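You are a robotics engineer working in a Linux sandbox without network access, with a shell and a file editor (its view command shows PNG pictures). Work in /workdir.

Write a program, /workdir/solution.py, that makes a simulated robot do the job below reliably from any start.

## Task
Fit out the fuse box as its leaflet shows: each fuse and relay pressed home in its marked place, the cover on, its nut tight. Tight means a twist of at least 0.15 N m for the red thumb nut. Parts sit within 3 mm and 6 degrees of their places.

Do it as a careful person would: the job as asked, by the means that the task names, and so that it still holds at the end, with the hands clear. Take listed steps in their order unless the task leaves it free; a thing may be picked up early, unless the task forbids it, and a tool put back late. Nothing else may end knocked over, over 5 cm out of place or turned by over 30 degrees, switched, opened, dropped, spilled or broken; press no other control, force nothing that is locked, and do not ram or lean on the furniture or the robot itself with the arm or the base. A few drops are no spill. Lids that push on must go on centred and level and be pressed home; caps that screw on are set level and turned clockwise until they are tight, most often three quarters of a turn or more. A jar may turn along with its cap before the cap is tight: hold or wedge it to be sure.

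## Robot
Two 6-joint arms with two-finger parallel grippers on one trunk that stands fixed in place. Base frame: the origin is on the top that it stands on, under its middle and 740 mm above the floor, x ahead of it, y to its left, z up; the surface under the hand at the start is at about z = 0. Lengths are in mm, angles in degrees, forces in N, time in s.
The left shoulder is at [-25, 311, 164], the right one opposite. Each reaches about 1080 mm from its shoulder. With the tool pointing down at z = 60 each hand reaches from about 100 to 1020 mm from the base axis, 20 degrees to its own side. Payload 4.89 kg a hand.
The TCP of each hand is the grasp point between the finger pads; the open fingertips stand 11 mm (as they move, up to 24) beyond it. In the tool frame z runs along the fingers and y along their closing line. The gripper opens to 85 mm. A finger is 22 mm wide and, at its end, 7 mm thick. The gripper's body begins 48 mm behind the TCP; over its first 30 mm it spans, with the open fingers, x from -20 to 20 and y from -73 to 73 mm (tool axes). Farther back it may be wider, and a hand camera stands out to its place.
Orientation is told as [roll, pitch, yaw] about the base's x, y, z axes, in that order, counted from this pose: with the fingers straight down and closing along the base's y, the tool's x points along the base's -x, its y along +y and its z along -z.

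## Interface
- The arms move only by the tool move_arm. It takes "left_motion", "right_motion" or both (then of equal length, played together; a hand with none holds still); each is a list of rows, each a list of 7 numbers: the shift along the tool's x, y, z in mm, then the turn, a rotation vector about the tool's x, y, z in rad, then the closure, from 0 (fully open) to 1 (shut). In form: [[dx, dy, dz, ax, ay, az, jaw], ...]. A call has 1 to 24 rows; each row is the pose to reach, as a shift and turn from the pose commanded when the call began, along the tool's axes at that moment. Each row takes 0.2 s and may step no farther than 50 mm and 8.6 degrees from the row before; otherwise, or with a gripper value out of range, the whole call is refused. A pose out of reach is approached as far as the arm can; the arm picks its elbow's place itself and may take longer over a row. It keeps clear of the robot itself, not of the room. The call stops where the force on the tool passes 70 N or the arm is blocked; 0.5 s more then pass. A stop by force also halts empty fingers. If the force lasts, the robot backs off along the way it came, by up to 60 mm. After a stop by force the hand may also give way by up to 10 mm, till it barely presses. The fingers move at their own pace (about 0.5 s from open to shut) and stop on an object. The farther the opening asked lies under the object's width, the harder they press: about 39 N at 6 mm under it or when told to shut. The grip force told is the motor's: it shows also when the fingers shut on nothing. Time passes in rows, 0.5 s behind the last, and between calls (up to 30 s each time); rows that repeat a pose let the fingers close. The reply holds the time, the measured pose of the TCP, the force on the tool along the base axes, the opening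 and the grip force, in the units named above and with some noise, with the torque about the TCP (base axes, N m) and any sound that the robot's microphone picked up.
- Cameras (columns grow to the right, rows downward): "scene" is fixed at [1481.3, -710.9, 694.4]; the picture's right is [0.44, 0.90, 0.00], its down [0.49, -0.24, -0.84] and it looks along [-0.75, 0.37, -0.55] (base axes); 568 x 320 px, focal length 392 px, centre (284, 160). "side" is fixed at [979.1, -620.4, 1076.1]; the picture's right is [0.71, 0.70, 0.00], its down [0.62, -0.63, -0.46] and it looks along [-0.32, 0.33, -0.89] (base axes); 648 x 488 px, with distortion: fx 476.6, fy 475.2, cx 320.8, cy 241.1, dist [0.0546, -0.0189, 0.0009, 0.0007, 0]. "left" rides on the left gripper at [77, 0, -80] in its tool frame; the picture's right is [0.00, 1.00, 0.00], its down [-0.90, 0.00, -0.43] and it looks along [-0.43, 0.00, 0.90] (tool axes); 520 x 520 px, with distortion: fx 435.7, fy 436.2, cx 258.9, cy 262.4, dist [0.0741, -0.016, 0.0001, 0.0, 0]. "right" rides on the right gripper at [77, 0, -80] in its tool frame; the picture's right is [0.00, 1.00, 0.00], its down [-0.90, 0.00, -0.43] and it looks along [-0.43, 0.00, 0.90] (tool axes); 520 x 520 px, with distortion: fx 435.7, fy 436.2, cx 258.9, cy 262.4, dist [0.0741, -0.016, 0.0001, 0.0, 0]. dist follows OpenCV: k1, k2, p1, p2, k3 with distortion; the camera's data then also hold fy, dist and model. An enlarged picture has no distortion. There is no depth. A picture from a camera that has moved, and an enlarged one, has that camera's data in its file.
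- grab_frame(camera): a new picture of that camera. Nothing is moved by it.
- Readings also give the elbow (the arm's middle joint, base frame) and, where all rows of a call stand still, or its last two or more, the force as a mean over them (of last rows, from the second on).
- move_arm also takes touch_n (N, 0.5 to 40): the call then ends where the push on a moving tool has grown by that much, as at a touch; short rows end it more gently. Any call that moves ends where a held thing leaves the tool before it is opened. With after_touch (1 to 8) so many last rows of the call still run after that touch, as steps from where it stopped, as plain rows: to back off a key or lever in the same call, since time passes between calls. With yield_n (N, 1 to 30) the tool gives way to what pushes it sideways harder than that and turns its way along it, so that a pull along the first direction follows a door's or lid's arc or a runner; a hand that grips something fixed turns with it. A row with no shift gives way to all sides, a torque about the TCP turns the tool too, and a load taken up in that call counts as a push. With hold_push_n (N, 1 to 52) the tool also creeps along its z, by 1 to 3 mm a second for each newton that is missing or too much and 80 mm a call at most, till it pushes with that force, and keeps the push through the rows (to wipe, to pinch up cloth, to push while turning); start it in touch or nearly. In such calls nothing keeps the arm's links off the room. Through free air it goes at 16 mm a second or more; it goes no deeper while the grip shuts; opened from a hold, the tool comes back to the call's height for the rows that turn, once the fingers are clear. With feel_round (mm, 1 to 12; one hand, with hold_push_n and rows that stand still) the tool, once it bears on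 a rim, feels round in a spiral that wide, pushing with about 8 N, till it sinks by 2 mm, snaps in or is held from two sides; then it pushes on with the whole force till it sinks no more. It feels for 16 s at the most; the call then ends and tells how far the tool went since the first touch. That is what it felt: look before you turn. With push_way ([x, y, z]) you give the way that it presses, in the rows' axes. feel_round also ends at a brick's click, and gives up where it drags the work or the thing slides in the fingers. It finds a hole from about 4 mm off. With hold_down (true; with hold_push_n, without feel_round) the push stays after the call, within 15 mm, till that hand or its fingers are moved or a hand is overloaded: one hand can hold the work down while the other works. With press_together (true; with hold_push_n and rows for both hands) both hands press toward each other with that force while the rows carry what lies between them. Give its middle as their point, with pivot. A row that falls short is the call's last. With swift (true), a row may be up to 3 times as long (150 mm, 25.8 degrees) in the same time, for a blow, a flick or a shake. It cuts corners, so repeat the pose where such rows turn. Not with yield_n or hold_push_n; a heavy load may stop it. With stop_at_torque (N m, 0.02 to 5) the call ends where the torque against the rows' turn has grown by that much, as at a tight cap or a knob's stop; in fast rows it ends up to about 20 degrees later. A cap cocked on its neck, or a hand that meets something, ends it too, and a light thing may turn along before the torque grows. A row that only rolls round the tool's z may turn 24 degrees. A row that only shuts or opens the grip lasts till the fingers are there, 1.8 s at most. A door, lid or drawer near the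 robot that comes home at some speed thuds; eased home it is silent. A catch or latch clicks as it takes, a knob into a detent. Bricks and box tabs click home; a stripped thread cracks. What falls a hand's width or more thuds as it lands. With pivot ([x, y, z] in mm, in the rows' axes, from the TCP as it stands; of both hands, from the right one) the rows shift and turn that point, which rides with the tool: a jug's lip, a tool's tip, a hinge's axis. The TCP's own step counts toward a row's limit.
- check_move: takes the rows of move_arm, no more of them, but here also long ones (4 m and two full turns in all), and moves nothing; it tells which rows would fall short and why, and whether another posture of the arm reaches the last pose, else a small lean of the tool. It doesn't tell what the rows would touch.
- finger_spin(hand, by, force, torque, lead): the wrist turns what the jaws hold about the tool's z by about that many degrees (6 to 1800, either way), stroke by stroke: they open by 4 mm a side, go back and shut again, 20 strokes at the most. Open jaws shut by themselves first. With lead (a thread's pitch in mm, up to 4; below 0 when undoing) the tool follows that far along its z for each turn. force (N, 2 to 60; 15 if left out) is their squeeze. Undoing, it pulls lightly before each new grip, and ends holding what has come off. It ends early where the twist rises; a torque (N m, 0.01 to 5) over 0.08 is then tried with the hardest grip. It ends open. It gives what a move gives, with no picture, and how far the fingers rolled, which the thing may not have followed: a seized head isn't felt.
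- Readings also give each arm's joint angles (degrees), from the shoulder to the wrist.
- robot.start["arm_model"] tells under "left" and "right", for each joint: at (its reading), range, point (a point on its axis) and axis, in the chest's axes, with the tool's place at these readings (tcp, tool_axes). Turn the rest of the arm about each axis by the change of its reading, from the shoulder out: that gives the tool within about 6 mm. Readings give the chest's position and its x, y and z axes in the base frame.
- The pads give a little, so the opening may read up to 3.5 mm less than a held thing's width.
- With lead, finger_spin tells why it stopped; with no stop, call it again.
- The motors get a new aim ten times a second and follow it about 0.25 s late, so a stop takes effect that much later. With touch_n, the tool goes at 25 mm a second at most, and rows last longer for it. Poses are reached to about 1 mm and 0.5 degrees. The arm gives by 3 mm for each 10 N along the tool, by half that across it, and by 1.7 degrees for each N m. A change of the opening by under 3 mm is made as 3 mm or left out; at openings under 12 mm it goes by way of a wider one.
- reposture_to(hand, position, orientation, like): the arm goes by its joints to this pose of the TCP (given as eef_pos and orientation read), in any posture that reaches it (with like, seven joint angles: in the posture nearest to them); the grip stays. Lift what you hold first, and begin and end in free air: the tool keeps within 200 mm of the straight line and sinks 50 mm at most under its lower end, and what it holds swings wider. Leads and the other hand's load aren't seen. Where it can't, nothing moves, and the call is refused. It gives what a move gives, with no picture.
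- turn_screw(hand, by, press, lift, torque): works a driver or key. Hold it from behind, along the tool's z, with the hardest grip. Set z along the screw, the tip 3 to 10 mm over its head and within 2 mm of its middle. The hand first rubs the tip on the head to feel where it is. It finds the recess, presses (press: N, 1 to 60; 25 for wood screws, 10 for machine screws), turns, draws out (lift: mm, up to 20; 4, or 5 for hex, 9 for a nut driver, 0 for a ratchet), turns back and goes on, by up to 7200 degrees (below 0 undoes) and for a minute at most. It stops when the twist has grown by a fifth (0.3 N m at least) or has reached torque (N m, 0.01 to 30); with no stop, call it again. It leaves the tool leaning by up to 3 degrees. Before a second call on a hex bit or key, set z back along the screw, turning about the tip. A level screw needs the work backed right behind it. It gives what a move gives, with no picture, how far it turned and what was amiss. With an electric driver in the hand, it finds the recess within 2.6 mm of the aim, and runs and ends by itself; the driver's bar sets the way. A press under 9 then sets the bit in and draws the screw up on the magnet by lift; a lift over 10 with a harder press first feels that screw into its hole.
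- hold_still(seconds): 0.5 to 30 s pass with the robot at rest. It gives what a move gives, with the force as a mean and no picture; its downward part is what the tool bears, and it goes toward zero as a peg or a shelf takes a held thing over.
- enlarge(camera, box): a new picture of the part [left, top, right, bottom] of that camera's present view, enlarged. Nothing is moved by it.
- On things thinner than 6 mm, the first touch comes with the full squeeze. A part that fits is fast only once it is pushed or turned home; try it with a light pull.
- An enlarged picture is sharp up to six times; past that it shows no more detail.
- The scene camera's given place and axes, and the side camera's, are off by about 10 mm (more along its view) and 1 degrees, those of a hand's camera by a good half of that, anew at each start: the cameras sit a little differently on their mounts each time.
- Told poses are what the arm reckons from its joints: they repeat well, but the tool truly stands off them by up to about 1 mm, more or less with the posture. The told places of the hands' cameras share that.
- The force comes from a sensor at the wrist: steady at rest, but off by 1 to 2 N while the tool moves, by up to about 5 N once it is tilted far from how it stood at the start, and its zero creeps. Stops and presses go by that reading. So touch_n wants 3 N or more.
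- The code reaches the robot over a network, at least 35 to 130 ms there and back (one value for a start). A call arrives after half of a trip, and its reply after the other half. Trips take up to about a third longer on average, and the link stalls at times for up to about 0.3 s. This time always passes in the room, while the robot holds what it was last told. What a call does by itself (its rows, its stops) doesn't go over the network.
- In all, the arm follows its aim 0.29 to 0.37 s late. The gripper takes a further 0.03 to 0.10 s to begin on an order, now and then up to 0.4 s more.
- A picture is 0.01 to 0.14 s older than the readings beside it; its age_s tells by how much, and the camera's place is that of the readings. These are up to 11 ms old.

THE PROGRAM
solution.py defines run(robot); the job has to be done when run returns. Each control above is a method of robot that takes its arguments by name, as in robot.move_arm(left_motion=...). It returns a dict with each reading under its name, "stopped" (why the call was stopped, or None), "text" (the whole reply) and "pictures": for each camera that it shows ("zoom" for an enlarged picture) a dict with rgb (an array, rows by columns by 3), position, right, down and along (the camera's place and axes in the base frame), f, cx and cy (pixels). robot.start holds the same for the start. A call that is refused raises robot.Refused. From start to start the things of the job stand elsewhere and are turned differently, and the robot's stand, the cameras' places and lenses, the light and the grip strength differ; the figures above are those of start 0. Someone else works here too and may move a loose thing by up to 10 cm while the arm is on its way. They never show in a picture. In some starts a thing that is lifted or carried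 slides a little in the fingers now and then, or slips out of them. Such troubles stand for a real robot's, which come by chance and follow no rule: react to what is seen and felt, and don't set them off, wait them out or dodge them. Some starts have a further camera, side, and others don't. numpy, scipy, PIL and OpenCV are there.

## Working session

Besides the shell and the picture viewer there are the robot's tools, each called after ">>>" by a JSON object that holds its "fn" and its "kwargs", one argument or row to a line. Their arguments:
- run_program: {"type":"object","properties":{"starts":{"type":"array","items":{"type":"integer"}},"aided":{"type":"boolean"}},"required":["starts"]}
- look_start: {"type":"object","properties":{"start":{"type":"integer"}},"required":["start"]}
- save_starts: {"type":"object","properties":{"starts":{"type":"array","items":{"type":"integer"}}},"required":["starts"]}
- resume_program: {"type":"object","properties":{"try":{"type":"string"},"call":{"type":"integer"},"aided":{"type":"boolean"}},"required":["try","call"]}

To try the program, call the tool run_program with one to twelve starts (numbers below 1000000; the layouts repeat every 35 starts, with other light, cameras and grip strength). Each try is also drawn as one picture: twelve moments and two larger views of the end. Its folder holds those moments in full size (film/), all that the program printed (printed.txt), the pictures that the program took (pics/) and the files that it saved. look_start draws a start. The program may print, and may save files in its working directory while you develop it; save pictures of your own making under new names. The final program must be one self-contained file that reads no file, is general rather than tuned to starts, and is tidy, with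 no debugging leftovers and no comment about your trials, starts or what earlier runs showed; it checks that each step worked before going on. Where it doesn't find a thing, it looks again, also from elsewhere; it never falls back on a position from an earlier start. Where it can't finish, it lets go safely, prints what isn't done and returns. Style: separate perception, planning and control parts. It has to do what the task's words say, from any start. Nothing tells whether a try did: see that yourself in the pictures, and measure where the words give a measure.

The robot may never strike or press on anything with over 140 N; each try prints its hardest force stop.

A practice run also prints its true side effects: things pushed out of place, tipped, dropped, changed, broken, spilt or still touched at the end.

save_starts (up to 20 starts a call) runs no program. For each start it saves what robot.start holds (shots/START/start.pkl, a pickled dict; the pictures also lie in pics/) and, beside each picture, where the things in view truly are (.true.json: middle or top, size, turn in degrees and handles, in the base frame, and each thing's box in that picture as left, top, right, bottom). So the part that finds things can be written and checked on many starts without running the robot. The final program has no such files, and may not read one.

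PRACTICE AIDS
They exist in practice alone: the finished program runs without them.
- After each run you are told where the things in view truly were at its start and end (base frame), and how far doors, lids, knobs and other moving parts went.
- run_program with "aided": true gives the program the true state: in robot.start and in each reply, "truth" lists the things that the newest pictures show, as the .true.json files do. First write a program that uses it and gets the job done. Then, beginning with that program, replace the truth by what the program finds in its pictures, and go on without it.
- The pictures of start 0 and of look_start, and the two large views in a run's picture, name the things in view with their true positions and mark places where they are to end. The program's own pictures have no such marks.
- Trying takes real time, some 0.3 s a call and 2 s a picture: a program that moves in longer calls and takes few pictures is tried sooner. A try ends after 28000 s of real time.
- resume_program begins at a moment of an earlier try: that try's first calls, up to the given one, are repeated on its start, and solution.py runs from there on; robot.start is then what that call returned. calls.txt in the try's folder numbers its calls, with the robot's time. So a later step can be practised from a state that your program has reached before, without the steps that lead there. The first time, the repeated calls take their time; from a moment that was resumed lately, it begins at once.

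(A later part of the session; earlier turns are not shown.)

```bash
cd /workdir && cat src/f_bench.py src/g_routes.py src/h_grasps.py
```

```text
# ======================================================================
# Perception: what is known about the bench
# ======================================================================


class Bench:
    """Where everything is believed to be."""

    def __init__(self):
        self.fixtures = {}            # the poses of the "block" and the "stand"
        self.scenery = []             # solids of things that have no part in the job
        self.outline = None           # of the table's top
        self.places = {}              # poses of the parts that lie about, by name
        self.seated = []              # parts that are home
        self.doubted = set()          # fixtures that may not be where they are believed to be
        self.stopovers = {part.name: [] for part in PARTS}      # points at which each part has been put down
        self.empty_grips = []         # points at which the fingers didn't find what the pictures showed

    def doubt_at(self, point):
        """How much less a sighting counts far from the block, or where one has proved false."""
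        remote = ramp(norm(point - self.fixtures["block"][:3, 3]), 450, 550)
        return 0.25 * remote + 0.15 * sum(norm(point - other) < 8 for other in self.empty_grips)

    def sockets(self, part):
        """The poses in which a part can stand in a fixture's slots, or on the stud."""
        return ([self.fixtures["stand"] @ place for place in RACKS[part.kind]]
                + [raised(self.fixtures["block"] @ other.seat, height) for other in PARTS
                   if other.kind == part.kind and other not in self.seated for height in PROUD[part.kind]])

    def loose_solids(self, without=None):
        return [solid for part in PARTS if part is not without and part.name in self.places
                for solid in part.shape.at(self.places[part.name])]

    def block_solids(self, without=None):
        block = self.fixtures["block"]
        return BLOCK.at(block) + [solid for part in self.seated if part is not without
                                  for solid in part.shape.at(block @ part.seat) if solid.stuff != "neutral"]

    def solids(self, without=None):
        """Everything that is in the way, but for one part."""
        stand = STAND.at(self.fixtures["stand"]) if "stand" in self.fixtures else []
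        block = self.block_solids(without) if "block" in self.fixtures else []
        return [TABLE] + self.scenery + stand + block + self.loose_solids(without)
# ======================================================================
# Planning: the arm, the room it needs, and routes
# ======================================================================

SHOULDER = np.array([60.0, -420.0, 164.0])
UPPER_ARM, FOREARM, SIDE_STEP, WRIST_STEP, HAND_LENGTH = 425.0, 392.0, 134.0, 100.0, 242.0
FULL_STRETCH = 811.0              # from the shoulder to the wrist, with the elbow still a little bent
ROW_SHIFT, ROW_TURN = 36.0, 7.5   # the longest steps of a route
PASSING_ROOM = 13.0               # clearance kept while travelling


class Posture:
    """The right arm's posture, elbow up, for a stack of tool poses."""

    def __init__(self, tools):
        wrist = tools[:, :3, 3] - HAND_LENGTH * tools[:, :3, 2] - SHOULDER
        radius = np.maximum(norm(wrist[:, :2], axis=1), SIDE_STEP)
        swing = np.degrees(np.arctan2(wrist[:, 1], wrist[:, 0]) - np.arcsin(SIDE_STEP / radius))
        self.plane = pose(SHOULDER, turn(swing[:, None] * Z))
        local = inv(self.plane) @ tools
        pitch, bend, roll = Rotation.from_matrix(local[:, :3, :3] @ DOWNWARD).as_euler("YXZ", degrees=True).T
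        self.angles = np.c_[swing, pitch, bend, roll]
        link = turn(pitch[:, None] * Y)
        self.wrist = pose((local[:, :3, 3] - HAND_LENGTH * local[:, :3, 2] - WRIST_STEP * link[:, :, 0]) * (1, 0, 1), link)
        self.stretch = norm(self.wrist[:, :3, 3], axis=1)
        self.possible = ((self.stretch < FULL_STRETCH) & (radius > 280) & (abs(pitch) < 75)
                         & (bend > -50) & (bend < 72) & (abs(roll) < 170))

    @staticmethod
    def tool_axes(angles):
        return turn(angles[:, :1] * Z) @ Rotation.from_euler("YXZ", angles[:, 1:], degrees=True).as_matrix() @ DOWNWARD

    def links(self):
        """Boxes round the upper arm, the forearm and the wrist; each frame is a stack."""
        place, stretch = self.wrist[:, :3, 3], np.minimum(self.stretch, FULL_STRETCH)
        slope = np.arctan2(place[:, 2], place[:, 0]) + np.arccos(
            np.clip((UPPER_ARM ** 2 + stretch ** 2 - FOREARM ** 2) / (2 * UPPER_ARM * stretch), -1, 1))
        upper = pose(axes=turn(-np.degrees(slope)[:, None] * Y))
        elbow = UPPER_ARM * upper[:, :3, 0]
        along = unit(place - elbow)
        fore = pose(elbow, np.stack([along, np.broadcast_to(Y, along.shape), np.cross(along, Y)], -1))
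        boxes = [(upper, box((0, UPPER_ARM + 55), (70, 200), around(0, 115))),
                 (fore, box((-55, FOREARM + 42), (-55, 70), around(0, 92))),
                 (self.wrist, box((-62, 60), (70, SIDE_STEP + 44), around(0, 88)))]
        return [solid._replace(frame=self.plane @ frame @ solid.frame) for frame, solid in boxes]


def hand_solids(gap):
    """Boxes round the whole hand in the tool's frame, its bulkier parts with room to spare."""
    tip = fingertip(gap)
    knee = np.array([0, np.interp(gap, [0, 40, 85], [55.5, 60.5, 62]), -64 - 0.28 * gap])
    reach = np.array([0, gap / 2 + 25.5, tip - 51]) - knee
    link = box(around(0, 34), around(0, 15), (-6, norm(reach) + 6))
    link = link._replace(frame=pose(knee, turn(X, -np.degrees(np.arctan2(reach[1], reach[2])))) @ link.frame)
    return finger_solids(gap) + [
        link, link._replace(frame=flat_pose(0, 0, 180) @ link.frame),               # outer links
        box(around(0, 34), around(0, 2 * knee[1]), (-94, knee[2])),                 # their drivers
        box(around(0, 41), around(0, gap + 26), (-80, tip - 42)),                   # inner links
        box(around(0, 80), around(0, 84), (-108, -75)),                             # palm
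        box((35, 106), around(0, 44), (-122, -74)),                                 # camera
        box((-72, -35), around(0, 50), (-124, -74)),                                # counterweight
        box(around(0, 88), around(0, 54), (-310, -108)), box(around(0, 54), around(0, 88), (-310, -108))]


def separation(frames, first_half, second_half):
    """Gaps between pairs of boxes (separating axes); `frames` place the second box in the first one's frame."""
    axes, place, size = frames[:, :3, :3], frames[:, :3, 3], abs(frames[:, :3, :3])
    first = abs(place) - first_half - np.einsum("nij,nj->ni", size, second_half)
    second = abs(np.einsum("ni,nij->nj", place, axes)) - second_half - np.einsum("ni,nij->nj", first_half, size)
    a, b = [1, 2, 0], [2, 0, 1]
    edges = (abs(place[:, b, None] * axes[:, a] - place[:, a, None] * axes[:, b])
             - first_half[:, a, None] * size[:, b] - first_half[:, b, None] * size[:, a]
             - second_half[:, None, a] * size[:, :, b] - second_half[:, None, b] * size[:, :, a])
    edges = np.where(size < 0.999, edges / np.sqrt(np.maximum(1 - size ** 2, 1e-6)), -np.inf)
    return np.max([first.max(1), second.max(1), edges.max((1, 2))], axis=0)


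class Room:
    """Tells how much room the arm has among some solids, and finds routes between them."""

    def __init__(self, solids):
        self.solids = Solids(solids)

    def gaps(self, movers, enough):
        """For boxes whose frames are stacks: the least gap in each pose, and how crowded it is in all."""
        count = len(movers[0].frame)
        least, crowding = np.full(count, enough), np.zeros(count)
        for mover in movers:
            centres = apply(self.solids.inverse, mover.frame[:, :3, 3])
            rough = norm(np.maximum(abs(centres) - self.solids.half, 0), axis=-1) - norm(mover.half)
            solid, index = np.nonzero(rough < enough)
            gaps = separation(self.solids.inverse[solid] @ mover.frame[index], self.solids.half[solid, 0],
                              np.broadcast_to(mover.half, (len(index), 3)))
            np.minimum.at(least, index, gaps)
            np.add.at(crowding, index, np.square(np.maximum(1 - gaps / enough, 0)))
        return least, crowding

    def clearance(self, tools, gap, load=(), enough=8.0):
        """The least gap (very low where the arm can't take the pose) and a cost of being cramped, for each pose."""
        if len(tools) > 5000:
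            return piecewise(lambda piece: np.transpose(self.clearance(piece, gap, load, enough)), tools, 5000).T
        posture = Posture(tools)
        least, crowding = self.gaps(carried(tools, hand_solids(gap) + list(load)) + posture.links(), enough)
        return np.where(posture.possible, least, -99.0), crowding + np.square(np.maximum(posture.stretch - 780, 0) / 25)

    def way_out(self, tool, gap, load):
        """The nearest pose, turned as the tool is, from which there is room to travel; None if there is none."""
        ways = lattice([-1, 0, 1], [-1, 0, 1], [0, 1])
        shifts = np.concatenate([length * ways for length in (20, 45, 80)])
        shifts = shifts[np.argsort(norm(shifts * (1, 1, 0.5), axis=1), kind="stable")]
        sweeps = pose(np.linspace(0, 1, 7)[:, None, None] * shifts).reshape(-1, 4, 4) @ tool
        gaps = self.clearance(sweeps, gap, load, PASSING_ROOM + 2)[0].reshape(7, -1)
        usable = (gaps[-1] >= PASSING_ROOM + 2) & (gaps[1:].min(0) >= np.minimum(gaps[0], 3) - 0.5)
        return pose(shifts[usable.argmax()]) @ tool if usable.any() else None

    def route(self, start, end, gap, load=()):
        """Legs from one tool pose to another: out, up, across, down and in, as low as is safe. None if there is no way."""
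        def room_on(leg):
            steady = np.all(abs(np.diff(Posture(leg).angles, axis=0)) < 30)
            return self.clearance(leg, gap, load, PASSING_ROOM)[0] if steady else np.array([-99])

        direct = glide(start, end, 3)
        if max(difference(start, end)) < 20 and room_on(direct).min() > min(room_on(direct[[0, 0]]).min() - 0.5, 1.5):
            return [glide(start, end)]
        leave, arrive = self.way_out(start, gap, load), self.way_out(end, gap, load)
        if leave is None or arrive is None:
            return None
        for detour, level in itertools.product((None, 0, -90), np.arange(min(leave[2, 3], arrive[2, 3]), 420, 30.0)):
            first, last = (within_reach(raised(tool, max(level - tool[2, 3], 0))) for tool in (leave, arrive))
            corners = [first, last]
            if detour is not None:
                corners = [first, pose(detour * Y) @ first, pose(detour * Y) @ last, last]
                corners.insert(2, tool_pose((*(corners[1] + corners[2])[:2, 3] / 2, level + 40), (0, 0, 0)))
            corners = [leave] + [within_reach(corner) for corner in corners] + [arrive]
            if all(room_on(glide(a, b, 2)).min() >= PASSING_ROOM for a, b in zip(corners, corners[1:])):
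                corners = [start] + corners + [end]
                return [glide(a, b) for a, b in zip(corners, corners[1:]) if max(difference(a, b)) > 0.1]
        return None


def within_reach(tool):
    """The pose, drawn back toward the shoulder as far as it has to be."""
    for _ in range(40):
        posture = Posture(tool[None])
        if posture.stretch[0] < FULL_STRETCH:
            break
        tool = pose((FULL_STRETCH - 4 - posture.stretch[0]) * posture.plane[0, :3, 0]) @ tool
    return tool


def glide(start, end, least=1):
    """Poses from start to end, the TCP on a straight line and the wrist's joints turning evenly."""
    first, last = Posture(np.array([start, end])).angles
    count = max(norm(end[:3, 3] - start[:3, 3]) / ROW_SHIFT, least)
    while True:
        shares = np.linspace(0, 1, int(np.ceil(count)) + 1)[:, None]
        axes = Rotation.from_matrix(Posture.tool_axes(first + shares * (last - first)))
        steepest = np.degrees((axes[:-1].inv() * axes[1:]).magnitude().max())
        if steepest <= ROW_TURN:
            return pose(start[:3, 3] + shares * (end - start)[:3, 3], axes.as_matrix())
        count = np.ceil(count) * steepest / ROW_TURN


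def look_poses(room, point, distance, gap, load):
    """Tool poses from which the hand camera has a free view of a point, the roomiest first."""
    angles = lattice([-25, 0, 25], [-35, -20, 0, 20], np.arange(-180, 180, 30))
    axes = Rotation.from_euler("YXZ", angles[:, [1, 0, 2]], degrees=True).as_matrix() @ DOWNWARD
    eyes = point - distance * axes @ CAMERA_AXIS
    tools = pose(eyes - axes @ CAMERA_PLACE, axes)
    least, crowding = room.clearance(tools, gap, load, 30.0)
    steepness = -(axes @ CAMERA_AXIS)[:, 2]
    usable = (least > PASSING_ROOM + 3) & (steepness > 0.65) & (room.solids.first_hit(eyes, np.tile(point + 10 * Z, (len(eyes), 1))) > 0.94)
    return tools[usable], eyes[usable], (crowding + 3 * (1 - steepness))[usable]


def wrist_travel(tool, tools):
    """How far the wrist's joints turn between one pose and each of some others, in degrees."""
    return abs(Posture(tools).angles - Posture(tool[None]).angles).max(1)
# ======================================================================
# Planning: grasps, and where to take a part next
# ======================================================================

PAD_WIDTH, PAD_LENGTH = 22.0, 38.0
PLAY = 7.5                        # how much wider than a part the fingers open
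PICK_HOVER = 60.0                 # height over a grasp from which the part gets a last look
SEAT, UPRIGHT, FLAT = 0, 1, 2     # kinds of goal, best first: home, ready to be taken from above, or merely in the open
RANKS = (SEAT, UPRIGHT, FLAT)
SLOT_DROP = 2.5                   # a fuse may be let go this far over its rest in the stand

# A part's place in a fixture's frame, the height to come from, the tool's greatest lean, and whether it is one of the stand's slots.
Goal = namedtuple("Goal", "rank fixture place hover lean in_slot", defaults=[False])


class Hold(namedtuple("Hold", "part tool width")):
    """A way to hold a part: the tool's pose in the part's frame, and the width between the pads."""

    def load(self):
        return self.part.shape.at(inv(self.tool))


def grasps(part, frame):
    """Tool poses that pinch the part's body from above, with the widths between the pads and the grips' qualities."""
    body = part.shape.at(frame)[0]
    upward = body.frame[2, :3]
    trials = lattice(np.arange(-45, 46, 7.5), [1.8, 4, 6.5, 9], np.arange(-18, 19, 1.5))
    lean, rise, shift = np.radians(trials[:, :1]), trials[:, 1:2], trials[:, 2:]
    tools, widths, qualities = [], [], []
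    for angle in np.arange(0, 360, 15 if body.round else 90):
        closing, across = turn(Z, angle)[:, :2].T
        down = min((Z, -Z, across, -across), key=lambda way: upward @ way)
        if abs(upward @ closing) > (0.3 if body.round and down[2] == 0 else 0.6):
            continue
        sideways, width = np.cross(closing, down), round(2 * norm(body.half * closing), 1)
        face = lattice(cells(3 if body.round else norm(body.half * across), 1), cells(body.half[2], 1)) @ [across, Z]
        z, x = np.cos(lean) * down + np.sin(lean) * sideways, np.cos(lean) * sideways - np.sin(lean) * down
        tips = shift * sideways + (norm(body.half * down) - rise - abs(np.sin(lean)) * PAD_WIDTH / 2) * down
        depth, aside = (np.sum(tips * way, axis=1, keepdims=True) - way @ face.T for way in (z, x))
        touched = (depth > 0) & (depth < PAD_LENGTH) & (abs(aside) < PAD_WIDTH / 2)
        area = touched.sum(1)
        offset = abs(touched @ (face @ sideways)) / np.maximum(area, 1)
        quality = np.log(np.minimum(area / len(face), 0.5) + 0.01) - 0.15 * offset - lean[:, 0] ** 2 / 2
        good = (area > 24) & (offset < 7)
        if body.round and down[2]:        # a low round thing is gripped deep and on its very middle
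            quality -= 0.15 * rise[:, 0]
            good &= (offset < 0.8) & ((lean != 0) | (shift == 0))[:, 0]
        tools.append(body.frame @ pose(tips - fingertip(width) * z, np.stack([x, np.broadcast_to(closing, x.shape), z], -1))[good])
        widths.append(np.full(good.sum(), width))
        qualities.append(quality[good])
    return np.concatenate(tools), np.concatenate(widths), np.concatenate(qualities)


def goals(part, rank):
    """The places of one rank to which the part may be taken. Each also serves with the part turned into itself."""
    open_top = [pose((x, y, STAND_TOP)) for x, y in ((-25, -95), (-25, 0), (-25, 92))]
    if rank == SEAT:
        hover, lean = {"cover": (98, 47), "nut": (45, 4)}.get(part.kind, (52, 25))
        return [Goal(SEAT, "block", part.seat, hover, lean)]
    if rank == FLAT:
        return [Goal(FLAT, "stand", spot @ flat_pose(0, 0, yaw) @ pose((*-(axes @ part.shape.middle)[:2], height), axes), 40, 55)
                for axes, height in RESTS[part.kind][:1] if axes[2, 2] < 0.5 for spot in open_top for yaw in (0, 90, 180, 270)]
    if part.kind == "fuse":
        return [Goal(UPRIGHT, "stand", place, 48, 70, True) for place in RACKS["fuse"]]
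    if part.kind == "cover":
        return [Goal(UPRIGHT, "stand", flat_pose(0, y, 90, STAND_TOP), 40, 47) for y in (-25, 0)]
    ways = [flat_pose(0, 0, yaw, 11) for yaw in (0, 90)] if part.kind == "relay" else [pose()]
    return [Goal(UPRIGHT, "stand", spot @ way, 40, 70) for spot in open_top for way in ways]


def spread_costs(costs, toil):
    """For each cell of a grid, the least cost of going to some cell, through cells of the given toil, and stopping there."""
    for _ in range(2 * len(costs)):
        padded = np.pad(costs, 1, constant_values=np.inf)
        costs = np.min([costs] + [padded[1 + a:, 1 + b:][:len(costs), :len(costs)] + np.hypot(a, b) * toil
                                  for a in (-1, 0, 1) for b in (-1, 0, 1) if a or b], axis=0)
    return costs


class Planner:
    """Chooses grasps and goals for one part among the things on the bench."""

    def __init__(self, bench, part):
        self.bench, self.part = bench, part
        self.room = Room(bench.solids(part))
        self.options = lru_cache()(self.options)

    def frame_of(self, goal):
        return self.bench.fixtures[goal.fixture] @ goal.place

    def options(self, rank):
        """The goals of one rank that lead on to a better one, each with the cost of doing so. Fresh ones are preferred."""
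        plain = goals(self.part, rank)
        onward = np.zeros(len(plain))
        if plain and rank != SEAT:
            frames = np.array([self.frame_of(goal) for goal in plain])
            onward = np.minimum(self.costs_from(frames, range(rank)), 12 if rank == UPRIGHT else np.inf) / 2
            onward += sum(norm(frames[:, :3, 3] - point, axis=1) < 5 for point in self.bench.stopovers[self.part.name])
        return [(goal._replace(place=goal.place @ flat_pose(0, 0, yaw)), cost)
                for goal, cost in zip(plain, onward) if np.isfinite(cost) for yaw in range(0, 360, 30 if self.part.kind == "nut" else 180)]

    def costs_at(self, tools, widths, hover, slack=0.0):
        """The cost of going down to each pose from above with the fingers round the part; infinite if it can't be done."""
        costs = np.zeros(len(tools))
        for height, shut in ((0, False), (0, True), (hover / 2, False), (hover, False)):
            for width in np.unique(widths):
                chosen = np.flatnonzero((widths == width) & np.isfinite(costs))
                if len(chosen):
                    least, crowding = self.room.clearance(raised(tools[chosen], height), width if shut else width + PLAY)
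                    costs[chosen] += np.where(least + slack > (0.8 if height == 0 else 2.0), 0 if shut else crowding / 4, np.inf)
        return costs

    def costs_of_goal(self, goal, holds, widths):
        """The cost of reaching a goal with each hold (the tool's pose in the part's frame)."""
        frame = self.frame_of(goal)
        costs = np.full(len(holds), np.inf)
        if goal.rank != SEAT and not self.is_free(frame):
            return costs
        tools = raised(frame, SLOT_DROP * goal.in_slot) @ holds
        lean = angle_between(tools[:, :3, 2], -Z)
        chosen = lean < goal.lean
        if goal.rank == SEAT and self.part.kind == "nut":
            chosen &= norm(holds[:, :2, 3], axis=1) < 1.5
        if chosen.any():
            costs[chosen] = self.costs_at(tools[chosen], widths[chosen], goal.hover)
        costs += 3 * np.maximum(0.6 + (tools[:, :3, :3] @ CAMERA_AXIS)[:, 2], 0)          # a flat view shows little
        costs += ramp(depth_within(self.bench.outline, frame[None, :3, 3])[0], 160, 60)     # what slips near the edge may be lost
        if goal.rank == SEAT:
            costs += lean / 20 + (2.0 * abs(holds[:, 1, 1]) if self.part.kind in ("fuse", "relay") else 0)
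        return costs

    def cost_of_goal(self, goal, hold):
        return self.costs_of_goal(goal, hold.tool[None], np.array([hold.width]))[0]

    def can_grasp(self, hold):
        grasp = self.bench.places[self.part.name] @ hold.tool
        return np.isfinite(self.costs_at(grasp[None], np.array([hold.width]), PICK_HOVER, 1.8)[0])

    def is_free(self, frame):
        """Whether the part, put down there, is well clear of the other loose parts."""
        others = Room(self.bench.loose_solids(self.part))
        return others.gaps(self.part.shape.at(frame[None]), 22.0)[0][0] >= 22

    def hover_over(self, goal, hold):
        return raised(self.frame_of(goal) @ hold.tool, goal.hover)

    def can_carry(self, tool, hold, goal):
        return self.room.route(tool, self.hover_over(goal, hold), hold.width, hold.load()) is not None

    def choose_grasp(self, tool, ranks, shunned=()):
        """The best grasp for the best kind of goal that can be reached; None if there is none."""
        frame = self.bench.places[self.part.name]
        tools, widths, qualities = grasps(self.part, frame)
        costs = self.costs_at(tools, widths, PICK_HOVER) - qualities + wrist_travel(tool, tools) / 200
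        for failed in shunned:
            costs += 1.5 * (angle_between(tools[:, :3, :3].swapaxes(1, 2), failed[:3, :3].T).max(1) < 12)
        order = np.argsort(costs)[:np.isfinite(costs).sum()]
        tools, widths, costs = tools[order], widths[order], costs[order]
        holds = inv(frame) @ tools
        for rank in ranks if len(tools) else ():
            options = self.options(rank)
            totals = np.array([costs + self.costs_of_goal(goal, holds, widths) + onward for goal, onward in options])
            for best in np.argsort(totals, axis=None)[:min(np.isfinite(totals).sum(), 12)]:
                goal, index = options[best // len(tools)][0], best % len(tools)
                hold = Hold(self.part, holds[index], widths[index])
                if self.can_carry(raised(tools[index], PICK_HOVER), hold, goal):
                    return hold
        return None

    def choose_goal(self, tool, hold, ranks):
        """The best goal for a part that is in the hand; None if there is none."""
        for options in map(self.options, ranks):
            costs = np.array([self.cost_of_goal(goal, hold) + wrist_travel(tool, self.hover_over(goal, hold)[None])[0] / 200 + onward
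                              for goal, onward in options])
            for index in np.argsort(costs)[:min(np.isfinite(costs).sum(), 12)]:
                if self.can_carry(tool, hold, options[index][0]):
                    return options[index][0]
        return None

    def costs_from(self, frames, ranks):
        """How hard the part would be to take to a goal of these ranks from each of some poses, in all of which it rests alike."""
        tools, widths, qualities = grasps(self.part, frames[0])
        sample = np.argsort(-qualities)[::len(tools) // 1500 + 1]
        holds, widths, qualities = inv(frames[0]) @ tools[sample], widths[sample], qualities[sample]
        onward = np.full(len(holds), np.inf)
        for rank in ranks:
            for goal, cost in self.options(rank):
                onward = np.minimum(onward, self.costs_of_goal(goal, holds, widths) + cost + rank - qualities)
        usable = np.argsort(onward)[:np.isfinite(onward).sum()]
        sample = usable[::len(usable) // 150 + 1]
        trials = (frames[:, None] @ holds[sample]).reshape(-1, 4, 4)
        costs = self.costs_at(trials, np.tile(widths[sample], len(frames)), PICK_HOVER).reshape(len(frames), len(sample))
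        return np.sort(np.c_[costs + onward[sample], np.full((len(frames), 4), np.inf)], axis=1)[:, 3]

    def choose_slide(self):
        """The first leg of the easiest way over the table to where the part can be taken up; None if there is none."""
        frame, shape = self.bench.places[self.part.name], self.part.shape
        if self.part.kind == "fuse" and frame[2, 2] > 0.7:
            return None
        step, count = 6.0, 22
        shifts = step * lattice(*[np.arange(-count, count + 1)] * 2, [0])
        here, lengths = len(shifts) // 2, norm(shifts, axis=1)
        frames = pose(shifts + 1.5 * Z) @ frame
        gaps, middles = self.room.gaps(shape.at(frames), 4.0)[0], shape.middle_at(frames)
        depths, levels = depth_within(self.bench.outline, middles), self.room.solids.height(middles)
        free = (gaps > min(gaps[here], 0) - 1.5) & (depths > min(depths[here], 12) - 1) & (abs(levels - levels[here]) < 6)
        toil = np.where(free, (1 + 3 * ramp(gaps, 3, -2)) / 60, np.inf)          # the cost of each mm
        stops = free & (lengths > 0) & ((lengths < 20) | np.all(shifts % np.where(lengths < 50, 12, 24)[:, None] == 0, axis=1))
        to_go = np.full(len(shifts), np.inf)
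        to_go[stops] = self.costs_from(pose(shifts[stops]) @ frame, RANKS)
        to_go = spread_costs(to_go.reshape(2 * count + 1, -1), step * toil.reshape(2 * count + 1, -1)).ravel()
        passed = here + np.int32(np.round(np.linspace(0, 1, 30)[:, None, None] * shifts / step) @ (2 * count + 1, 1, 0))
        costs = np.where(lengths > 0, to_go + 0.9 * toil[passed].mean(0) * (lengths + 1e-9), np.inf)
        for index in np.argsort(costs)[:min(np.isfinite(costs).sum(), 20)]:
            tool = self.pressing_pose(frame, shifts[index])
            if tool is not None:
                return tool, shifts[index]
        return None

    def spinning_pose(self):
        """The tool's pose for running the nut down: upright over it, the fingertips just clear of the cover's knob."""
        place = (*self.bench.places[self.part.name][:2, 3], KNOB_TOP + 4 + fingertip(NUT_WIDTH))
        swing = Posture(tool_pose(place, (0, 0, 0))[None]).angles[:, :1]
        return pose(place, Posture.tool_axes(np.c_[swing, 0, 0, 45])[0])

    def pressing_pose(self, frame, shift):
        """The tool's pose with its shut fingertips on top of the part, such that it can move by `shift`."""
        body = self.part.shape.at(frame)[0]
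        top = body.frame[:3, 3] + Z * min(body.half / np.maximum(abs(body.frame[2, :3]), 1e-6))
        angles = lattice(np.arange(-45, 31, 15), np.arange(-30, 46, 15), np.arange(-180, 180, 30))
        axes = Rotation.from_euler("YXZ", angles, degrees=True).as_matrix() @ DOWNWARD
        corners = lattice([-PAD_WIDTH / 2, PAD_WIDTH / 2], [-7, 7], [fingertip(0)]) @ axes.swapaxes(1, 2)
        lowest = corners[..., 2:] < corners[..., 2:].min(1, keepdims=True) + 0.1
        tools = pose(top - (corners * lowest).sum(1) / lowest.sum(1), axes)
        costs = angle_between(axes[:, :, 2], -Z) / 20
        for offset in (0 * shift, shift / 2, shift, PICK_HOVER * Z, shift + PICK_HOVER * Z):
            least, crowding = self.room.clearance(pose(offset) @ tools, 0.0)
            costs += np.where(least > 2, crowding, np.inf)
        return tools[costs.argmin()] if np.isfinite(costs.min()) else None
```

```bash
cd /workdir && cat src/i_control.py src/j_handling.py src/k_scout.py
```

```text
# ======================================================================
# Control: moving the right hand
# ======================================================================

ROWS_A_CALL = 22
LEFT_PARKING = (390, 240, 440)
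GIVE = 0.3                        # mm by which the arm yields to each newton


class Setback(Exception):
    """A step didn't go as planned; the job goes on from a fresh look."""


class Slip(Setback):
    """The part that was held is gone."""


class Arm:
    """The right arm, its gripper and its camera."""

    def __init__(self, robot):
        self.robot, self.reply, self.camera = robot, robot.start, Camera()
        self.aim = self.tool          # the pose last commanded
        self.opening = FULL_GAP       # the opening last commanded
        self.hold = None              # how a part is held, if one is
        self.heard = ""               # sounds since the last listen()

    @property
    def tool(self):
        return tool_pose(self.reply["right_eef_pos"], self.reply["right_orientation"])

    @property
    def gap(self):
        return self.reply["right_finger_gap"]

    @property
    def time(self):
        return self.reply["t"] - self.robot.start["t"]

    @property
    def load(self):
        return self.hold.load() if self.hold else []

    def height_over(self, target):
        return self.tool[2, 3] - target[2, 3]

    def call(self, control, **arguments):
        try:
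            self.reply = control(**arguments)
        except self.robot.Refused as refusal:
            raise Setback(f"a move was refused: {refusal}")
        self.heard += str(self.reply.get("heard") or "")
        return self.reply["stopped"] or ""

    def listen(self):
        heard, self.heard = self.heard, ""
        return heard

    def follow(self, tools, **options):
        """Moves through the poses, a row each; gives the reason if it was stopped."""
        for first in range(0, len(tools), ROWS_A_CALL):
            batch = np.array(tools[first:first + ROWS_A_CALL])
            steps = inv(self.aim) @ batch
            closure = np.full(len(steps), np.clip(1 - self.opening / FULL_GAP, 0, 1))
            rows = np.c_[steps[:, :3, 3], Rotation.from_matrix(steps[:, :3, :3]).as_rotvec(), closure]
            stopped = self.call(self.robot.move_arm, right_motion=rows.tolist(), **options)
            self.aim = self.tool if stopped or "hold_push_n" in options else batch[-1]
            if self.hold and (abs(self.gap - self.hold.width) > 4 or "left the tool" in stopped):
                self.hold = None
                raise Slip("it slipped out of the fingers")
            if stopped:
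                return stopped
        return ""

    def travel(self, legs):
        """Follows the legs of a route through free air, pausing at each corner; tells whether the hand got there."""
        stopped = self.follow([tool for leg in legs for tool in (*leg[1:], leg[-1])])
        if stopped:
            raise Setback(f"the arm was stopped on its way: {stopped}")
        miss, twist = difference(self.aim, self.tool)
        if miss > 1.8 or twist > 1.0:
            self.aim = self.tool
        return miss < 10 and twist < 4

    def shift(self, vector, step=ROW_SHIFT, **options):
        """A straight move from the pose last commanded."""
        shares = spread(0, 1, step / max(norm(vector), 1e-3))[1:, None]
        return self.follow([*(pose(shares * vector) @ self.aim), pose(vector) @ self.aim], **options)

    def rise_to(self, height):
        """Goes straight up, gently at first, unless the hand is that high already."""
        rise = height - self.aim[2, 3]
        if rise > 1:
            heights = np.r_[spread(0, min(rise, 20), 10), spread(min(rise, 20), rise, 20)][1:]
            stopped = self.follow(pose(np.r_[heights, rise][:, None] * Z) @ self.aim)
            if "left the tool" in stopped:        # of a part that has been given up already
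                self.rise_to(height)
            elif stopped:
                raise Setback(f"the hand couldn't go up: {stopped}")

    def settle(self, target, tolerance=0.4):
        """Brings the TCP exactly to a pose close by. Short hops free the joints, which stick a little."""
        if not self.travel([glide(self.aim, target)]):
            raise Setback("the place is out of reach")
        for number in range(4):
            error = (self.tool - target)[:3, 3]
            if norm(error * (1, 1, 0.5)) < tolerance:
                break
            if number:
                self.aim = pose(0.7 * error) @ self.aim
            self.follow([pose((2, 2, 3)) @ target, target, target])

    def lower(self, depth, careful=np.inf, touch=4.0):
        """Goes down by `depth`, slowly over the last part, until something is touched; tells whether it was."""
        brisk = max(depth - careful, 0)
        drops = np.r_[spread(0, brisk, 5.0)[1:], spread(brisk, depth, 1.5)[1:], depth]
        return bool(self.follow(pose(-drops[:, None] * Z) @ self.aim, touch_n=touch))

    def press(self, force, path=None, **options):
        """Presses straight down with a steady force, at rest or along a path, and then eases off; gives what was felt."""
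        rows = [self.aim] * 8 if path is None else path
        felt = self.follow(rows, hold_push_n=force, push_way=(-self.aim[2, :3]).tolist(), **options)
        push = self.reply["right_wrist_force"][2]
        if push > 6:
            self.shift(GIVE * (push - 3) * Z, step=3)
            self.aim = self.tool
        return felt

    def grip(self, opening):
        self.opening = opening
        self.follow([self.aim] * 2)

    def let_go(self):
        self.hold = None
        self.grip(min(self.gap + PLAY, FULL_GAP))

    def spin(self, angle, torque):
        """Turns a nut stroke by stroke, following its thread; gives how far the fingers rolled and why they stopped."""
        stopped = self.call(self.robot.finger_spin, hand="right", by=angle, force=20, torque=torque,
                            lead=float(np.copysign(THREAD_PITCH, angle)))
        self.aim, self.opening = self.tool, self.gap
        return np.copysign(self.reply.get("fingers rolled", 0), angle), stopped

    def picture(self):
        return View(self.robot.grab_frame(camera="right")["pictures"]["right"], self.tool, self.gap, self.camera, self.load)

    def park_left_hand(self):
        """Lifts the left hand and takes it aside, out of the right arm's way."""
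        start = tool_pose(self.reply["left_eef_pos"], self.reply["left_orientation"])
        corners = np.array([start[:3, 3], (*start[:2, 3], LEFT_PARKING[2]), LEFT_PARKING])
        places = np.concatenate([np.linspace(a, b, int(norm(b - a) / 40) + 2)[1:] for a, b in zip(corners, corners[1:])])
        self.call(self.robot.move_arm, left_motion=np.c_[apply(inv(start), places), np.zeros((len(places), 4))].tolist())
# ======================================================================
# Control: handling the parts, guided by touch
# ======================================================================
# A target is the tool's pose with the part in its place. A part may have sagged
# in the fingers, so heights are judged with that much allowance.

SAG = 6.0
NUT_TORQUE = 0.25                 # N m; the task asks for 0.15 at least


def approach(arm, target, height, tolerance=0.4):
    """Comes down to that height over the target, feeling the way, and lines up with it."""
    drop = arm.aim[2, 3] - target[2, 3] - height
    if drop > 1:
        arm.travel([glide(arm.aim, raised(target, height + drop))])
        if arm.lower(drop, careful=0, touch=6.0):
            raise Setback("something is in the way")
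    arm.settle(raised(target, height), tolerance)


def touch_down(arm, target, height, tolerance=0.4):
    """Comes down on the target from that height until the hand or the part bears; gives the height at which it does."""
    approach(arm, target, height, tolerance)
    if not arm.lower(height + 9):
        raise Setback("there is nothing under it")
    return arm.height_over(target)


def close_on(arm, hold, frame):
    """Goes down round the part and shuts the fingers on it."""
    grasp = frame @ hold.tool
    arm.settle(raised(grasp, PICK_HOVER / 2), 0.7)
    touched = arm.lower(PICK_HOVER / 2, careful=10)
    if arm.height_over(grasp) > 3:
        raise Setback("the fingers met something on the way down")
    if touched:
        arm.shift(1.2 * Z)
    arm.grip(0)
    if abs(arm.gap - hold.width) > 3.5:
        arm.grip(hold.width + PLAY)
        raise Setback("the fingers didn't close on it")
    arm.hold = hold._replace(tool=hold.tool @ pose((inv(grasp) @ arm.tool)[:3, 3] * (1, 0, 1)))


def lift_off(arm):
    if arm.shift(15 * Z, step=5, touch_n=12):
        arm.let_go()
        raise Slip("it is stuck")


def slide_over(arm, target, shift):
    """Draws a part over the table under the shut fingertips."""
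    touch_down(arm, target, 15, 1.0)
    path = [arm.aim] * 3 + [pose(share * shift) @ arm.aim for share in spread(0, 1, 4 / norm(shift))]
    arm.press(5, path + path[-1:])


def set_down(arm, target):
    touch_down(arm, target, SAG + 3, 0.8)
    arm.shift(0.8 * Z)


def stand_up(arm, target, along, sagging):
    """Sets a fuse's blades into a slot that runs `along`, feeling for it mostly the way in which the fuse may have sagged."""
    across = np.cross(Z, along) * np.copysign(1, np.cross(Z, along) @ sagging)
    for offset in (0 * Z, 1.5 * across, -1.5 * across, 3 * sagging, 4.5 * sagging, 2 * along, -2 * along, 6 * sagging, -3 * across):
        if touch_down(arm, pose(-offset * (1, 1, 0)) @ target, BLADE_LENGTH + SAG, 0.5) < SAG + 1.5:
            arm.shift(0.8 * Z)
            return
    raise Setback("its blades didn't find the stand's slot")


def plug_in(arm, target):
    """Pushes a fuse or a relay into its slots; tells whether it snapped home."""
    arm.listen()
    first = touch_down(arm, target, BLADE_LENGTH + SAG + 2)
    arm.press(26, feel_round=4)
    last = arm.height_over(target)
    if "snap" in arm.listen() and last < SAG + 1:
        return True
    if last > max(first - 5, 3):
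        raise Setback("its blades didn't find their slots")
    return False


def press_home(arm, target):
    """Presses on the head of a fuse or a relay that stands in its slots."""
    touch_down(arm, target, BLADE_LENGTH + 3, 0.8)
    arm.press(35)
    if abs(arm.height_over(target)) > 2.5:
        raise Setback("it doesn't go home")


def close_cover(arm, target):
    """Lets the cover down over the stud and round the deck, and presses it home."""
    def bears_high():
        return arm.height_over(target) > SAG + 4

    touch_down(arm, target, STUD_TOP - COVER_TOP + SAG + 4)
    if bears_high():
        arm.press(12, feel_round=4)
    if not bears_high():
        arm.press(20)
    if bears_high():
        raise Setback("it didn't go down over the block")


def set_nut(arm, target):
    """Sets the nut over the stud's end, where it rests on the thread."""
    touch_down(arm, target, NUT_TURNS * THREAD_PITCH + SAG + 9)
    if "sank" not in arm.press(6, feel_round=3) and abs(arm.height_over(target) - NUT_TURNS * THREAD_PITCH) > 2:
        raise Setback("it didn't go over the stud")
# ======================================================================
# Control: looking about
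# ======================================================================

WORK_AREA = ((200, -650), (1250, 100))
LOOKOUT_HEIGHT = 330.0
LOOKOUTS = [((560, -400, 330), (0, 25, 0)), ((740, -400, 310), (0, 15, 0)), ((850, -400, 290), (0, 0, 0)),
            ((830, -280, 310), (0, 0, -30)), ((720, -270, 320), (0, 12, 0)), ((560, -270, 330), (0, 20, 20)),
            ((560, -330, 340), (0, -15, 90)), ((740, -330, 330), (0, 0, 90)), ((860, -330, 320), (0, -10, 70))]


class Scout:
    """Takes the hand camera to where it can see things, and keeps the bench up to date."""

    def __init__(self, arm, bench):
        self.arm, self.bench = arm, bench
        self.disputed = set()         # things that the last look didn't show where expected

    def go(self, target):
        """Takes the hand to a pose by a free route; tells whether it got there."""
        arm = self.arm
        legs = Room(self.bench.solids()).route(arm.aim, target, max(arm.gap, arm.opening), arm.load)
        return legs is not None and arm.travel(legs)

    def overview(self, number=0):
        """Pictures of the whole work area from high up; each round is taken from somewhat different places."""
        views = []
        for place, angles in LOOKOUTS:
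            lookout = within_reach(tool_pose(place, np.add(angles, (0, 0, (0, 35, -35)[number % 3]))))
            if self.arm.travel([glide(self.arm.aim, lookout)]) if self.bench.outline is None else self.go(lookout):
                views.append(self.arm.picture())
        return views

    def look_at(self, point, distance, count=2):
        """Pictures of a point from different sides."""
        arm, views = self.arm, []
        if not arm.hold:
            arm.opening = FULL_GAP
        tools, eyes, costs = look_poses(Room(self.bench.solids()), point, distance, max(arm.gap, arm.opening), arm.load)
        while len(views) < count and np.isfinite(costs).any():
            best = np.argmin(costs + wrist_travel(arm.aim, tools) / 100)
            costs[best] = np.inf
            if self.go(tools[best]):
                views.append(arm.picture())
                costs += 3 * ramp(angle_between(unit(eyes - point), unit(eyes[best] - point)), 40, 10)
        return views

    def survey(self):
        """Finds the fixtures, the obstacles and the parts."""
        arm, bench, views = self.arm, self.bench, []
        arm.rise_to(LOOKOUT_HEIGHT)
        for number in range(3):
            views += self.overview(number)
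            block = find_block(views, arm.camera)
            stand = None if block is None else find_stand(views)
            if stand is not None:
                break
        else:
            raise Setback("the fuse block or the stand is nowhere to be seen")
        bench.fixtures = {"block": block, "stand": stand}
        table = TableMap(views, WORK_AREA)
        bench.outline = table.outline()
        bench.scenery = [solid for frame in table.easels(bench.solids()[1:], SHOULDER) for solid in EASEL.at(frame)]
        bench.scenery.append(FAR_SIDE)
        bench.places = {name: sighting.frame for name, sighting in find_parts(PARTS, views, bench, WORK_AREA).items()}
        bench.scenery += table.clutter(bench.solids()[1:])
        for part in PARTS:
            if part.name not in bench.places:
                self.search(part)

    # ---- the block and the stand

    def locate(self, fixture):
        """Finds a fixture afresh, first from nearby, then from high up; gives the pictures."""
        bench, views = self.bench, []
        for number in range(4):
            last = bench.fixtures[fixture]
            views += self.overview(number - 1) if number else self.look_at(self.ground_under(last[:3, 3]), 280)
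            if not views:
                continue
            frame = refind_stand(views, last) if fixture == "stand" else refind_block(views, last, bench.seated)
            if frame is not None:
                bench.fixtures[fixture] = frame
                bench.doubted.discard(fixture)
                return views
        raise Setback(f"the {fixture} is nowhere to be seen")

    def check(self, fixture):
        """Looks whether a fixture's slots are where expected, as far as they can be seen from where the hand is."""
        bench = self.bench
        frame, pattern = bench.fixtures[fixture], STAND_SLOTS if fixture == "stand" else free_slots(bench.seated)
        if len(pattern.points) < 4:
            return True
        view = self.arm.picture()
        due = slots_in_sight(view, pattern, frame, bench.solids())
        match = match_pattern(view, pattern, frame)
        count = len(match.points) if match and drift(match, frame) < 5 else 0
        if count >= 6:
            bench.fixtures[fixture] = locate_pattern([match])
        return self.accept(fixture, due < 4 or count >= due / 2)

    def review(self, parts):
        """Looks the block over; a part that isn't plainly home counts as merely standing in its place."""
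        bench = self.bench
        views = self.locate("block")
        for part in [part for part in parts if part in bench.seated]:
            seat = bench.fixtures["block"] @ part.seat
            if not is_home(part, seat, views, bench.solids(part)[1:]):
                bench.seated.remove(part)
                bench.places[part.name] = seat

    def accept(self, name, seen):
        """A thing that isn't seen has to be searched for; once the search has borne it out, a poor look doesn't count."""
        accepted = seen or name in self.disputed
        self.disputed = self.disputed - {name} if accepted else self.disputed | {name}
        return accepted

    # ---- the loose parts

    def confirm(self, part):
        """Looks at the part from where the hand is and brings its pose up to date; tells whether it is still there."""
        expected = self.bench.places[part.name]
        sighting = refit_part(part, expected, self.arm.picture(), self.bench.solids(part)[1:])
        distance, angle = difference(expected @ part.shape.body.frame, sighting.frame @ part.shape.body.frame)
        seen = sighting.rating > least_rating(part) and distance < 6 and angle < 15
        if seen:
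            self.bench.places[part.name] = sighting.frame
        return self.accept(part.name, seen)

    def search(self, part, near=None):
        """Looks for a part, first round the place where it last was, then all over the table; tells whether it was found."""
        views = []
        if near is not None:
            if self.inspect(part, near):
                return True
            views += self.look_at(self.ground_under(near), 380)
            if views and self.follow_up(part, views, (near[:2] - 170, near[:2] + 170)):
                return True
        for number in range(3):
            views += self.overview(number)
            if views and self.follow_up(part, views, WORK_AREA):
                return True
        return False

    def follow_up(self, part, views, region):
        """Takes a close look at each thing in the pictures that could be the part."""
        stand = refind_stand(views, self.bench.fixtures["stand"])
        if stand is not None and difference(stand, self.bench.fixtures["stand"])[0] > 4:
            self.bench.fixtures["stand"] = stand
        return any(self.inspect(part, part.shape.middle_at(sighting.frame))
                   for sighting in sightings_of(part, views, self.bench, region)[:3] if sighting.rating > least_rating(part) - 0.2)

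    def inspect(self, part, point):
        """Looks closely for the part round a point."""
        views = self.look_at(self.ground_under(point), 300 if part is LID else 230, 3)
        missing = [other for other in PARTS if other not in self.bench.seated and other.name not in self.bench.places]
        sighting = find_parts(missing, views, self.bench, (point[:2] - 60, point[:2] + 60)).get(part.name) if views else None
        if sighting:
            self.bench.places[part.name] = sighting.frame
        return sighting is not None

    def ground_under(self, point):
        return np.array([*point[:2], min(Solids(self.bench.solids()).height(point[None])[0], STUD_TOP)])
```

```bash
cd /workdir && cat src/l_job.py; cat dev/tr.sh; cat dev/ed.py
```

```text
# ======================================================================
# The job
# ======================================================================

STEPS_A_PART = 36
TIME_ALLOWED = 2700.0             # s; some two and a half times what the job takes


class Errand:
    """Brings one part home, in as many steps as it takes."""

    def __init__(self, part, scout):
        self.part, self.scout, self.arm, self.bench = part, scout, scout.arm, scout.bench
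        self.last_seen = None         # the point round which to look once the part has been lost sight of
        self.picked_at = None         # the tool's pose when it last took the part up
        self.clear_height = 0.0       # from which the hand last came down
        self.missed_grasps, self.missed_goals = [], []
        self.turned = 0.0             # how far the nut has been run down
        self.trouble = "it is nowhere to be seen"

    @property
    def place(self):
        return self.bench.places.get(self.part.name)

    def run(self):
        for _ in range(STEPS_A_PART):
            if not self.attempt(self.step) or self.part in self.bench.seated or self.arm.time > TIME_ALLOWED:
                break
        if self.arm.hold:
            self.attempt(self.put_back)
        self.attempt(self.back_off)
        if self.place is None and self.last_seen is not None and self.part not in self.bench.seated:
            self.attempt(lambda: self.scout.inspect(self.part, self.last_seen))      # so that it is kept clear of

    def attempt(self, action):
        """Runs one action; tells whether it is worth going on. After a setback the part is looked for anew."""
        try:
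            return action() is not False
        except (Setback, ValueError) as setback:      # the latter where a picture or a pose leaves nothing to work on
            self.trouble = str(setback)
            self.lose_sight(self.arm.tool[:3, 3] if isinstance(setback, Slip) else None)
            return True

    def lose_sight(self, point=None):
        if self.place is not None:
            self.last_seen = self.part.shape.middle_at(self.bench.places.pop(self.part.name))
        if point is not None:
            self.last_seen = point

    def back_off(self):
        """Frees the fingers of anything that they shouldn't hold, and takes the hand back up."""
        arm = self.arm
        if not arm.hold and arm.opening == 0 and arm.gap > 1:
            arm.let_go()
        height, self.clear_height = self.clear_height, 0.0
        arm.rise_to(height)

    def step(self):
        """Does what is next; gives False if the part can't be found."""
        arm, bench, part = self.arm, self.bench, self.part
        self.back_off()
        if bench.doubted and not (arm.hold and part is LID):
            self.scout.locate(min(bench.doubted))
        elif arm.hold:
            self.deliver()
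        elif self.place is None:
            return self.scout.search(part, self.last_seen)
        elif not self.is_in_seat():
            self.fetch()
        elif part is THUMB_NUT:
            self.tighten()
        else:
            self.press_in()

    def is_in_seat(self):
        """Whether the part stands in its own place on the block, where it only needs driving home."""
        offset = inv(self.bench.fixtures["block"] @ self.part.seat) @ self.place
        return self.part is not LID and norm(offset[:2, 3]) < 5.5 and offset[2, 3] < 8.5 and offset[2, 2] > 0.97

    def hover(self, tool):
        if not self.scout.go(tool):
            raise Setback("the hand can't get there")
        self.clear_height = tool[2, 3]

    def note_home(self):
        self.bench.places.pop(self.part.name, None)
        self.bench.seated.append(self.part)

    # ---- taking the part up

    def fetch(self):
        planner = Planner(self.bench, self.part)
        hold = planner.choose_grasp(self.arm.aim, RANKS, self.missed_grasps)
        slide = planner.choose_slide() if hold is None or len(self.missed_grasps) % 3 == 2 else None
        if slide:
            self.missed_grasps.append(slide[0])
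            return self.slide(*slide)
        self.take(hold)
        self.picked_at, self.missed_goals, self.turned = self.arm.tool, [], 0.0
        self.lose_sight()
        lift_off(self.arm)
        self.missed_grasps = []

    def take(self, hold):
        """Goes over the part, has a last look at it and grips it."""
        if hold is None:
            raise Setback("there is no room to grip it")
        self.missed_grasps.append(self.place @ hold.tool)
        self.arm.opening = hold.width + PLAY
        self.hover(raised(self.place @ hold.tool, PICK_HOVER))
        if not self.scout.confirm(self.part):
            self.missed_grasps.pop()
            raise Setback("it isn't where it was")
        if not Planner(self.bench, self.part).can_grasp(hold):
            raise Setback("there is no room to grip it")
        self.bench.empty_grips.append(self.part.shape.middle_at(self.place))      # until it is gripped
        close_on(self.arm, hold, self.place)
        self.bench.empty_grips.pop()

    def slide(self, tool, shift):
        """Slides a part that can't be gripped where it is into the open."""
        before = self.part.shape.middle_at(self.place)
        self.arm.opening = 0
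        self.hover(raised(tool, PICK_HOVER))
        if not self.scout.confirm(self.part):
            raise Setback("it isn't where it was")
        slide_over(self.arm, pose(self.part.shape.middle_at(self.place) - before) @ tool, shift)
        self.lose_sight(before + shift)

    # ---- putting it down

    def deliver(self):
        """Takes the part to the best goal that hasn't failed too often."""
        arm, bench, part = self.arm, self.bench, self.part
        planner, tries = Planner(bench, part), 1 if part is LID else 2
        goal = planner.choose_goal(arm.aim, arm.hold, [rank for rank in RANKS if self.missed_goals.count(rank) < tries])
        if goal is None:
            return self.put_back()
        self.hover(planner.hover_over(goal, arm.hold))
        bench.doubted.add(goal.fixture)           # until the part is down
        if self.scout.check(goal.fixture):
            self.missed_goals.append(goal.rank)
            place = bench.fixtures[goal.fixture] @ goal.place
            self.seat(place) if goal.rank == SEAT else self.park(place, goal)
            bench.doubted.discard(goal.fixture)

    def park(self, place, goal):
        """Leaves the part on the stand, to be taken again in a better way."""
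        arm = self.arm
        if goal.in_slot:
            sagging = -place[:3, :3] @ (self.picked_at @ inv(arm.hold.tool))[2, :3]
            stand_up(arm, place @ arm.hold.tool, place[:3, 1], sagging)
        else:
            set_down(arm, place @ arm.hold.tool)
        arm.let_go()
        self.bench.places[self.part.name] = place
        self.bench.stopovers[self.part.name].append(place[:3, 3])

    def put_back(self):
        """Lets the part down where it was taken from, whichever way it sits in the fingers by now."""
        arm = self.arm
        self.scout.go(raised(self.picked_at, PICK_HOVER))
        self.clear_height = arm.tool[2, 3]
        arm.lower(arm.tool[2, 3], careful=0)
        arm.let_go()
        self.lose_sight(arm.tool[:3, 3])

    # ---- driving it home

    def seat(self, place):
        """Puts the part in its place. A nut, or a plug that didn't snap, is driven home in the next step."""
        arm, part = self.arm, self.part
        target, home = place @ arm.hold.tool, part is LID
        if part is THUMB_NUT:
            set_nut(arm, target)
            place = pose((arm.tool - target)[:3, 3] * (1, 1, 0)) @ place
        elif part is LID:
            close_cover(arm, target)
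        else:
            home = self.plug(target)
        arm.let_go()
        self.bench.places[part.name] = place
        if home:
            self.note_home()

    def plug(self, target):
        """A relay looks the same after a quarter turn but its blades don't, so one that won't go in is next tried that way."""
        arm = self.arm
        try:
            return plug_in(arm, target)
        except Setback:
            if arm.hold and self.part.kind == "relay":
                arm.hold = arm.hold._replace(tool=flat_pose(0, 0, 90) @ arm.hold.tool)
            raise

    def press_in(self):
        tool = Planner(self.bench, self.part).pressing_pose(self.bench.fixtures["block"] @ self.part.seat, 0 * Z)
        if tool is None:
            raise Setback("there is no room to press it")
        self.arm.opening = 0
        self.hover(raised(tool, PICK_HOVER))
        press_home(self.arm, tool)
        self.note_home()

    def tighten(self):
        """Runs the nut down until it is tight. One that binds before it can have reached the cover is backed off."""
        arm, start, stopped = self.arm, self.turned, ""
        tool = Planner(self.bench, self.part).spinning_pose()
        arm.opening = NUT_WIDTH + PLAY + 3
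        self.hover(raised(tool, PICK_HOVER / 2))
        approach(arm, tool, 0)
        while not stopped and self.turned - start < 360 * (NUT_TURNS + 2):
            rolled, stopped = arm.spin(720, NUT_TORQUE)
            self.turned += max(rolled, 6)
        if "rose to the torque" not in stopped:
            raise Setback(stopped or "it doesn't bite")
        if self.turned < 360 * (NUT_TURNS - 2):
            self.turned += arm.spin(-self.turned - 120, 2 * NUT_TORQUE)[0]
            arm.let_go()
            raise Setback("it binds on the thread")
        self.note_home()


class Job:
    """The leaflet's steps, in their order."""

    def __init__(self, robot):
        self.arm, self.bench = Arm(robot), Bench()
        self.scout = Scout(self.arm, self.bench)
        self.troubles = {}            # what last stood in the way, by the part's name

    def run(self):
        try:
            self.arm.park_left_hand()
            self.scout.survey()
            self.assemble()
            self.withdraw()
        except Setback as setback:
            print(f"The job was broken off: {setback}.")
        for part in PARTS:
            if part not in self.bench.seated:
                print(f"Not done: the {part.name} ({self.troubles.get(part.name, 'its turn never came')}).")

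    def assemble(self):
        """The plugs and then the cover are each looked over, and put right, before the next step hides them."""
        for parts in (FUSES + RELAYS, [LID]):
            self.fit(parts)
            self.scout.review(parts)
            if not self.fit(parts):
                return
        self.fit([THUMB_NUT])

    def fit(self, parts):
        """Brings home those of the parts that aren't; tells whether all are."""
        for part in parts:
            if part not in self.bench.seated and self.arm.time < TIME_ALLOWED:
                errand = Errand(part, self.scout)
                errand.run()
                self.troubles[part.name] = errand.trouble
        return all(part in self.bench.seated for part in parts)

    def withdraw(self):
        if not self.scout.go(tool_pose((650, -420, LOOKOUT_HEIGHT), (0, 0, 0))):
            self.arm.rise_to(LOOKOUT_HEIGHT)


def run(robot):
    Job(robot).run()
#!/bin/bash
# tr.sh run [from-regex] [n]
f=$(ls /workdir/runs/$1*/trace.txt | head -1)
awk -v p="${2:-.}" '$0~p{s=1} s' $f | grep -v '^    #[0-9]* picture' | sed -e "s/move_a //; s/{'touch_n': \([0-9]*\).0}/T\1/" | cut -c1-${W:-190} | head -${3:-60}
def sub(f,*pairs):
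    f='/workdir/'+f; s=open(f).read()
    for a,b in zip(pairs[::2],pairs[1::2]):
        assert s.count(a)==1,(f,a,s.count(a)); s=s.replace(a,b)
    open(f,'w').write(s)
def cut(f,start,end,new):
    f='/workdir/'+f; s=open(f).read(); a=s.index(start); b=s.index(end,a) if end else len(s)
    open(f,'w').write(s[:a]+new+s[b:])
```

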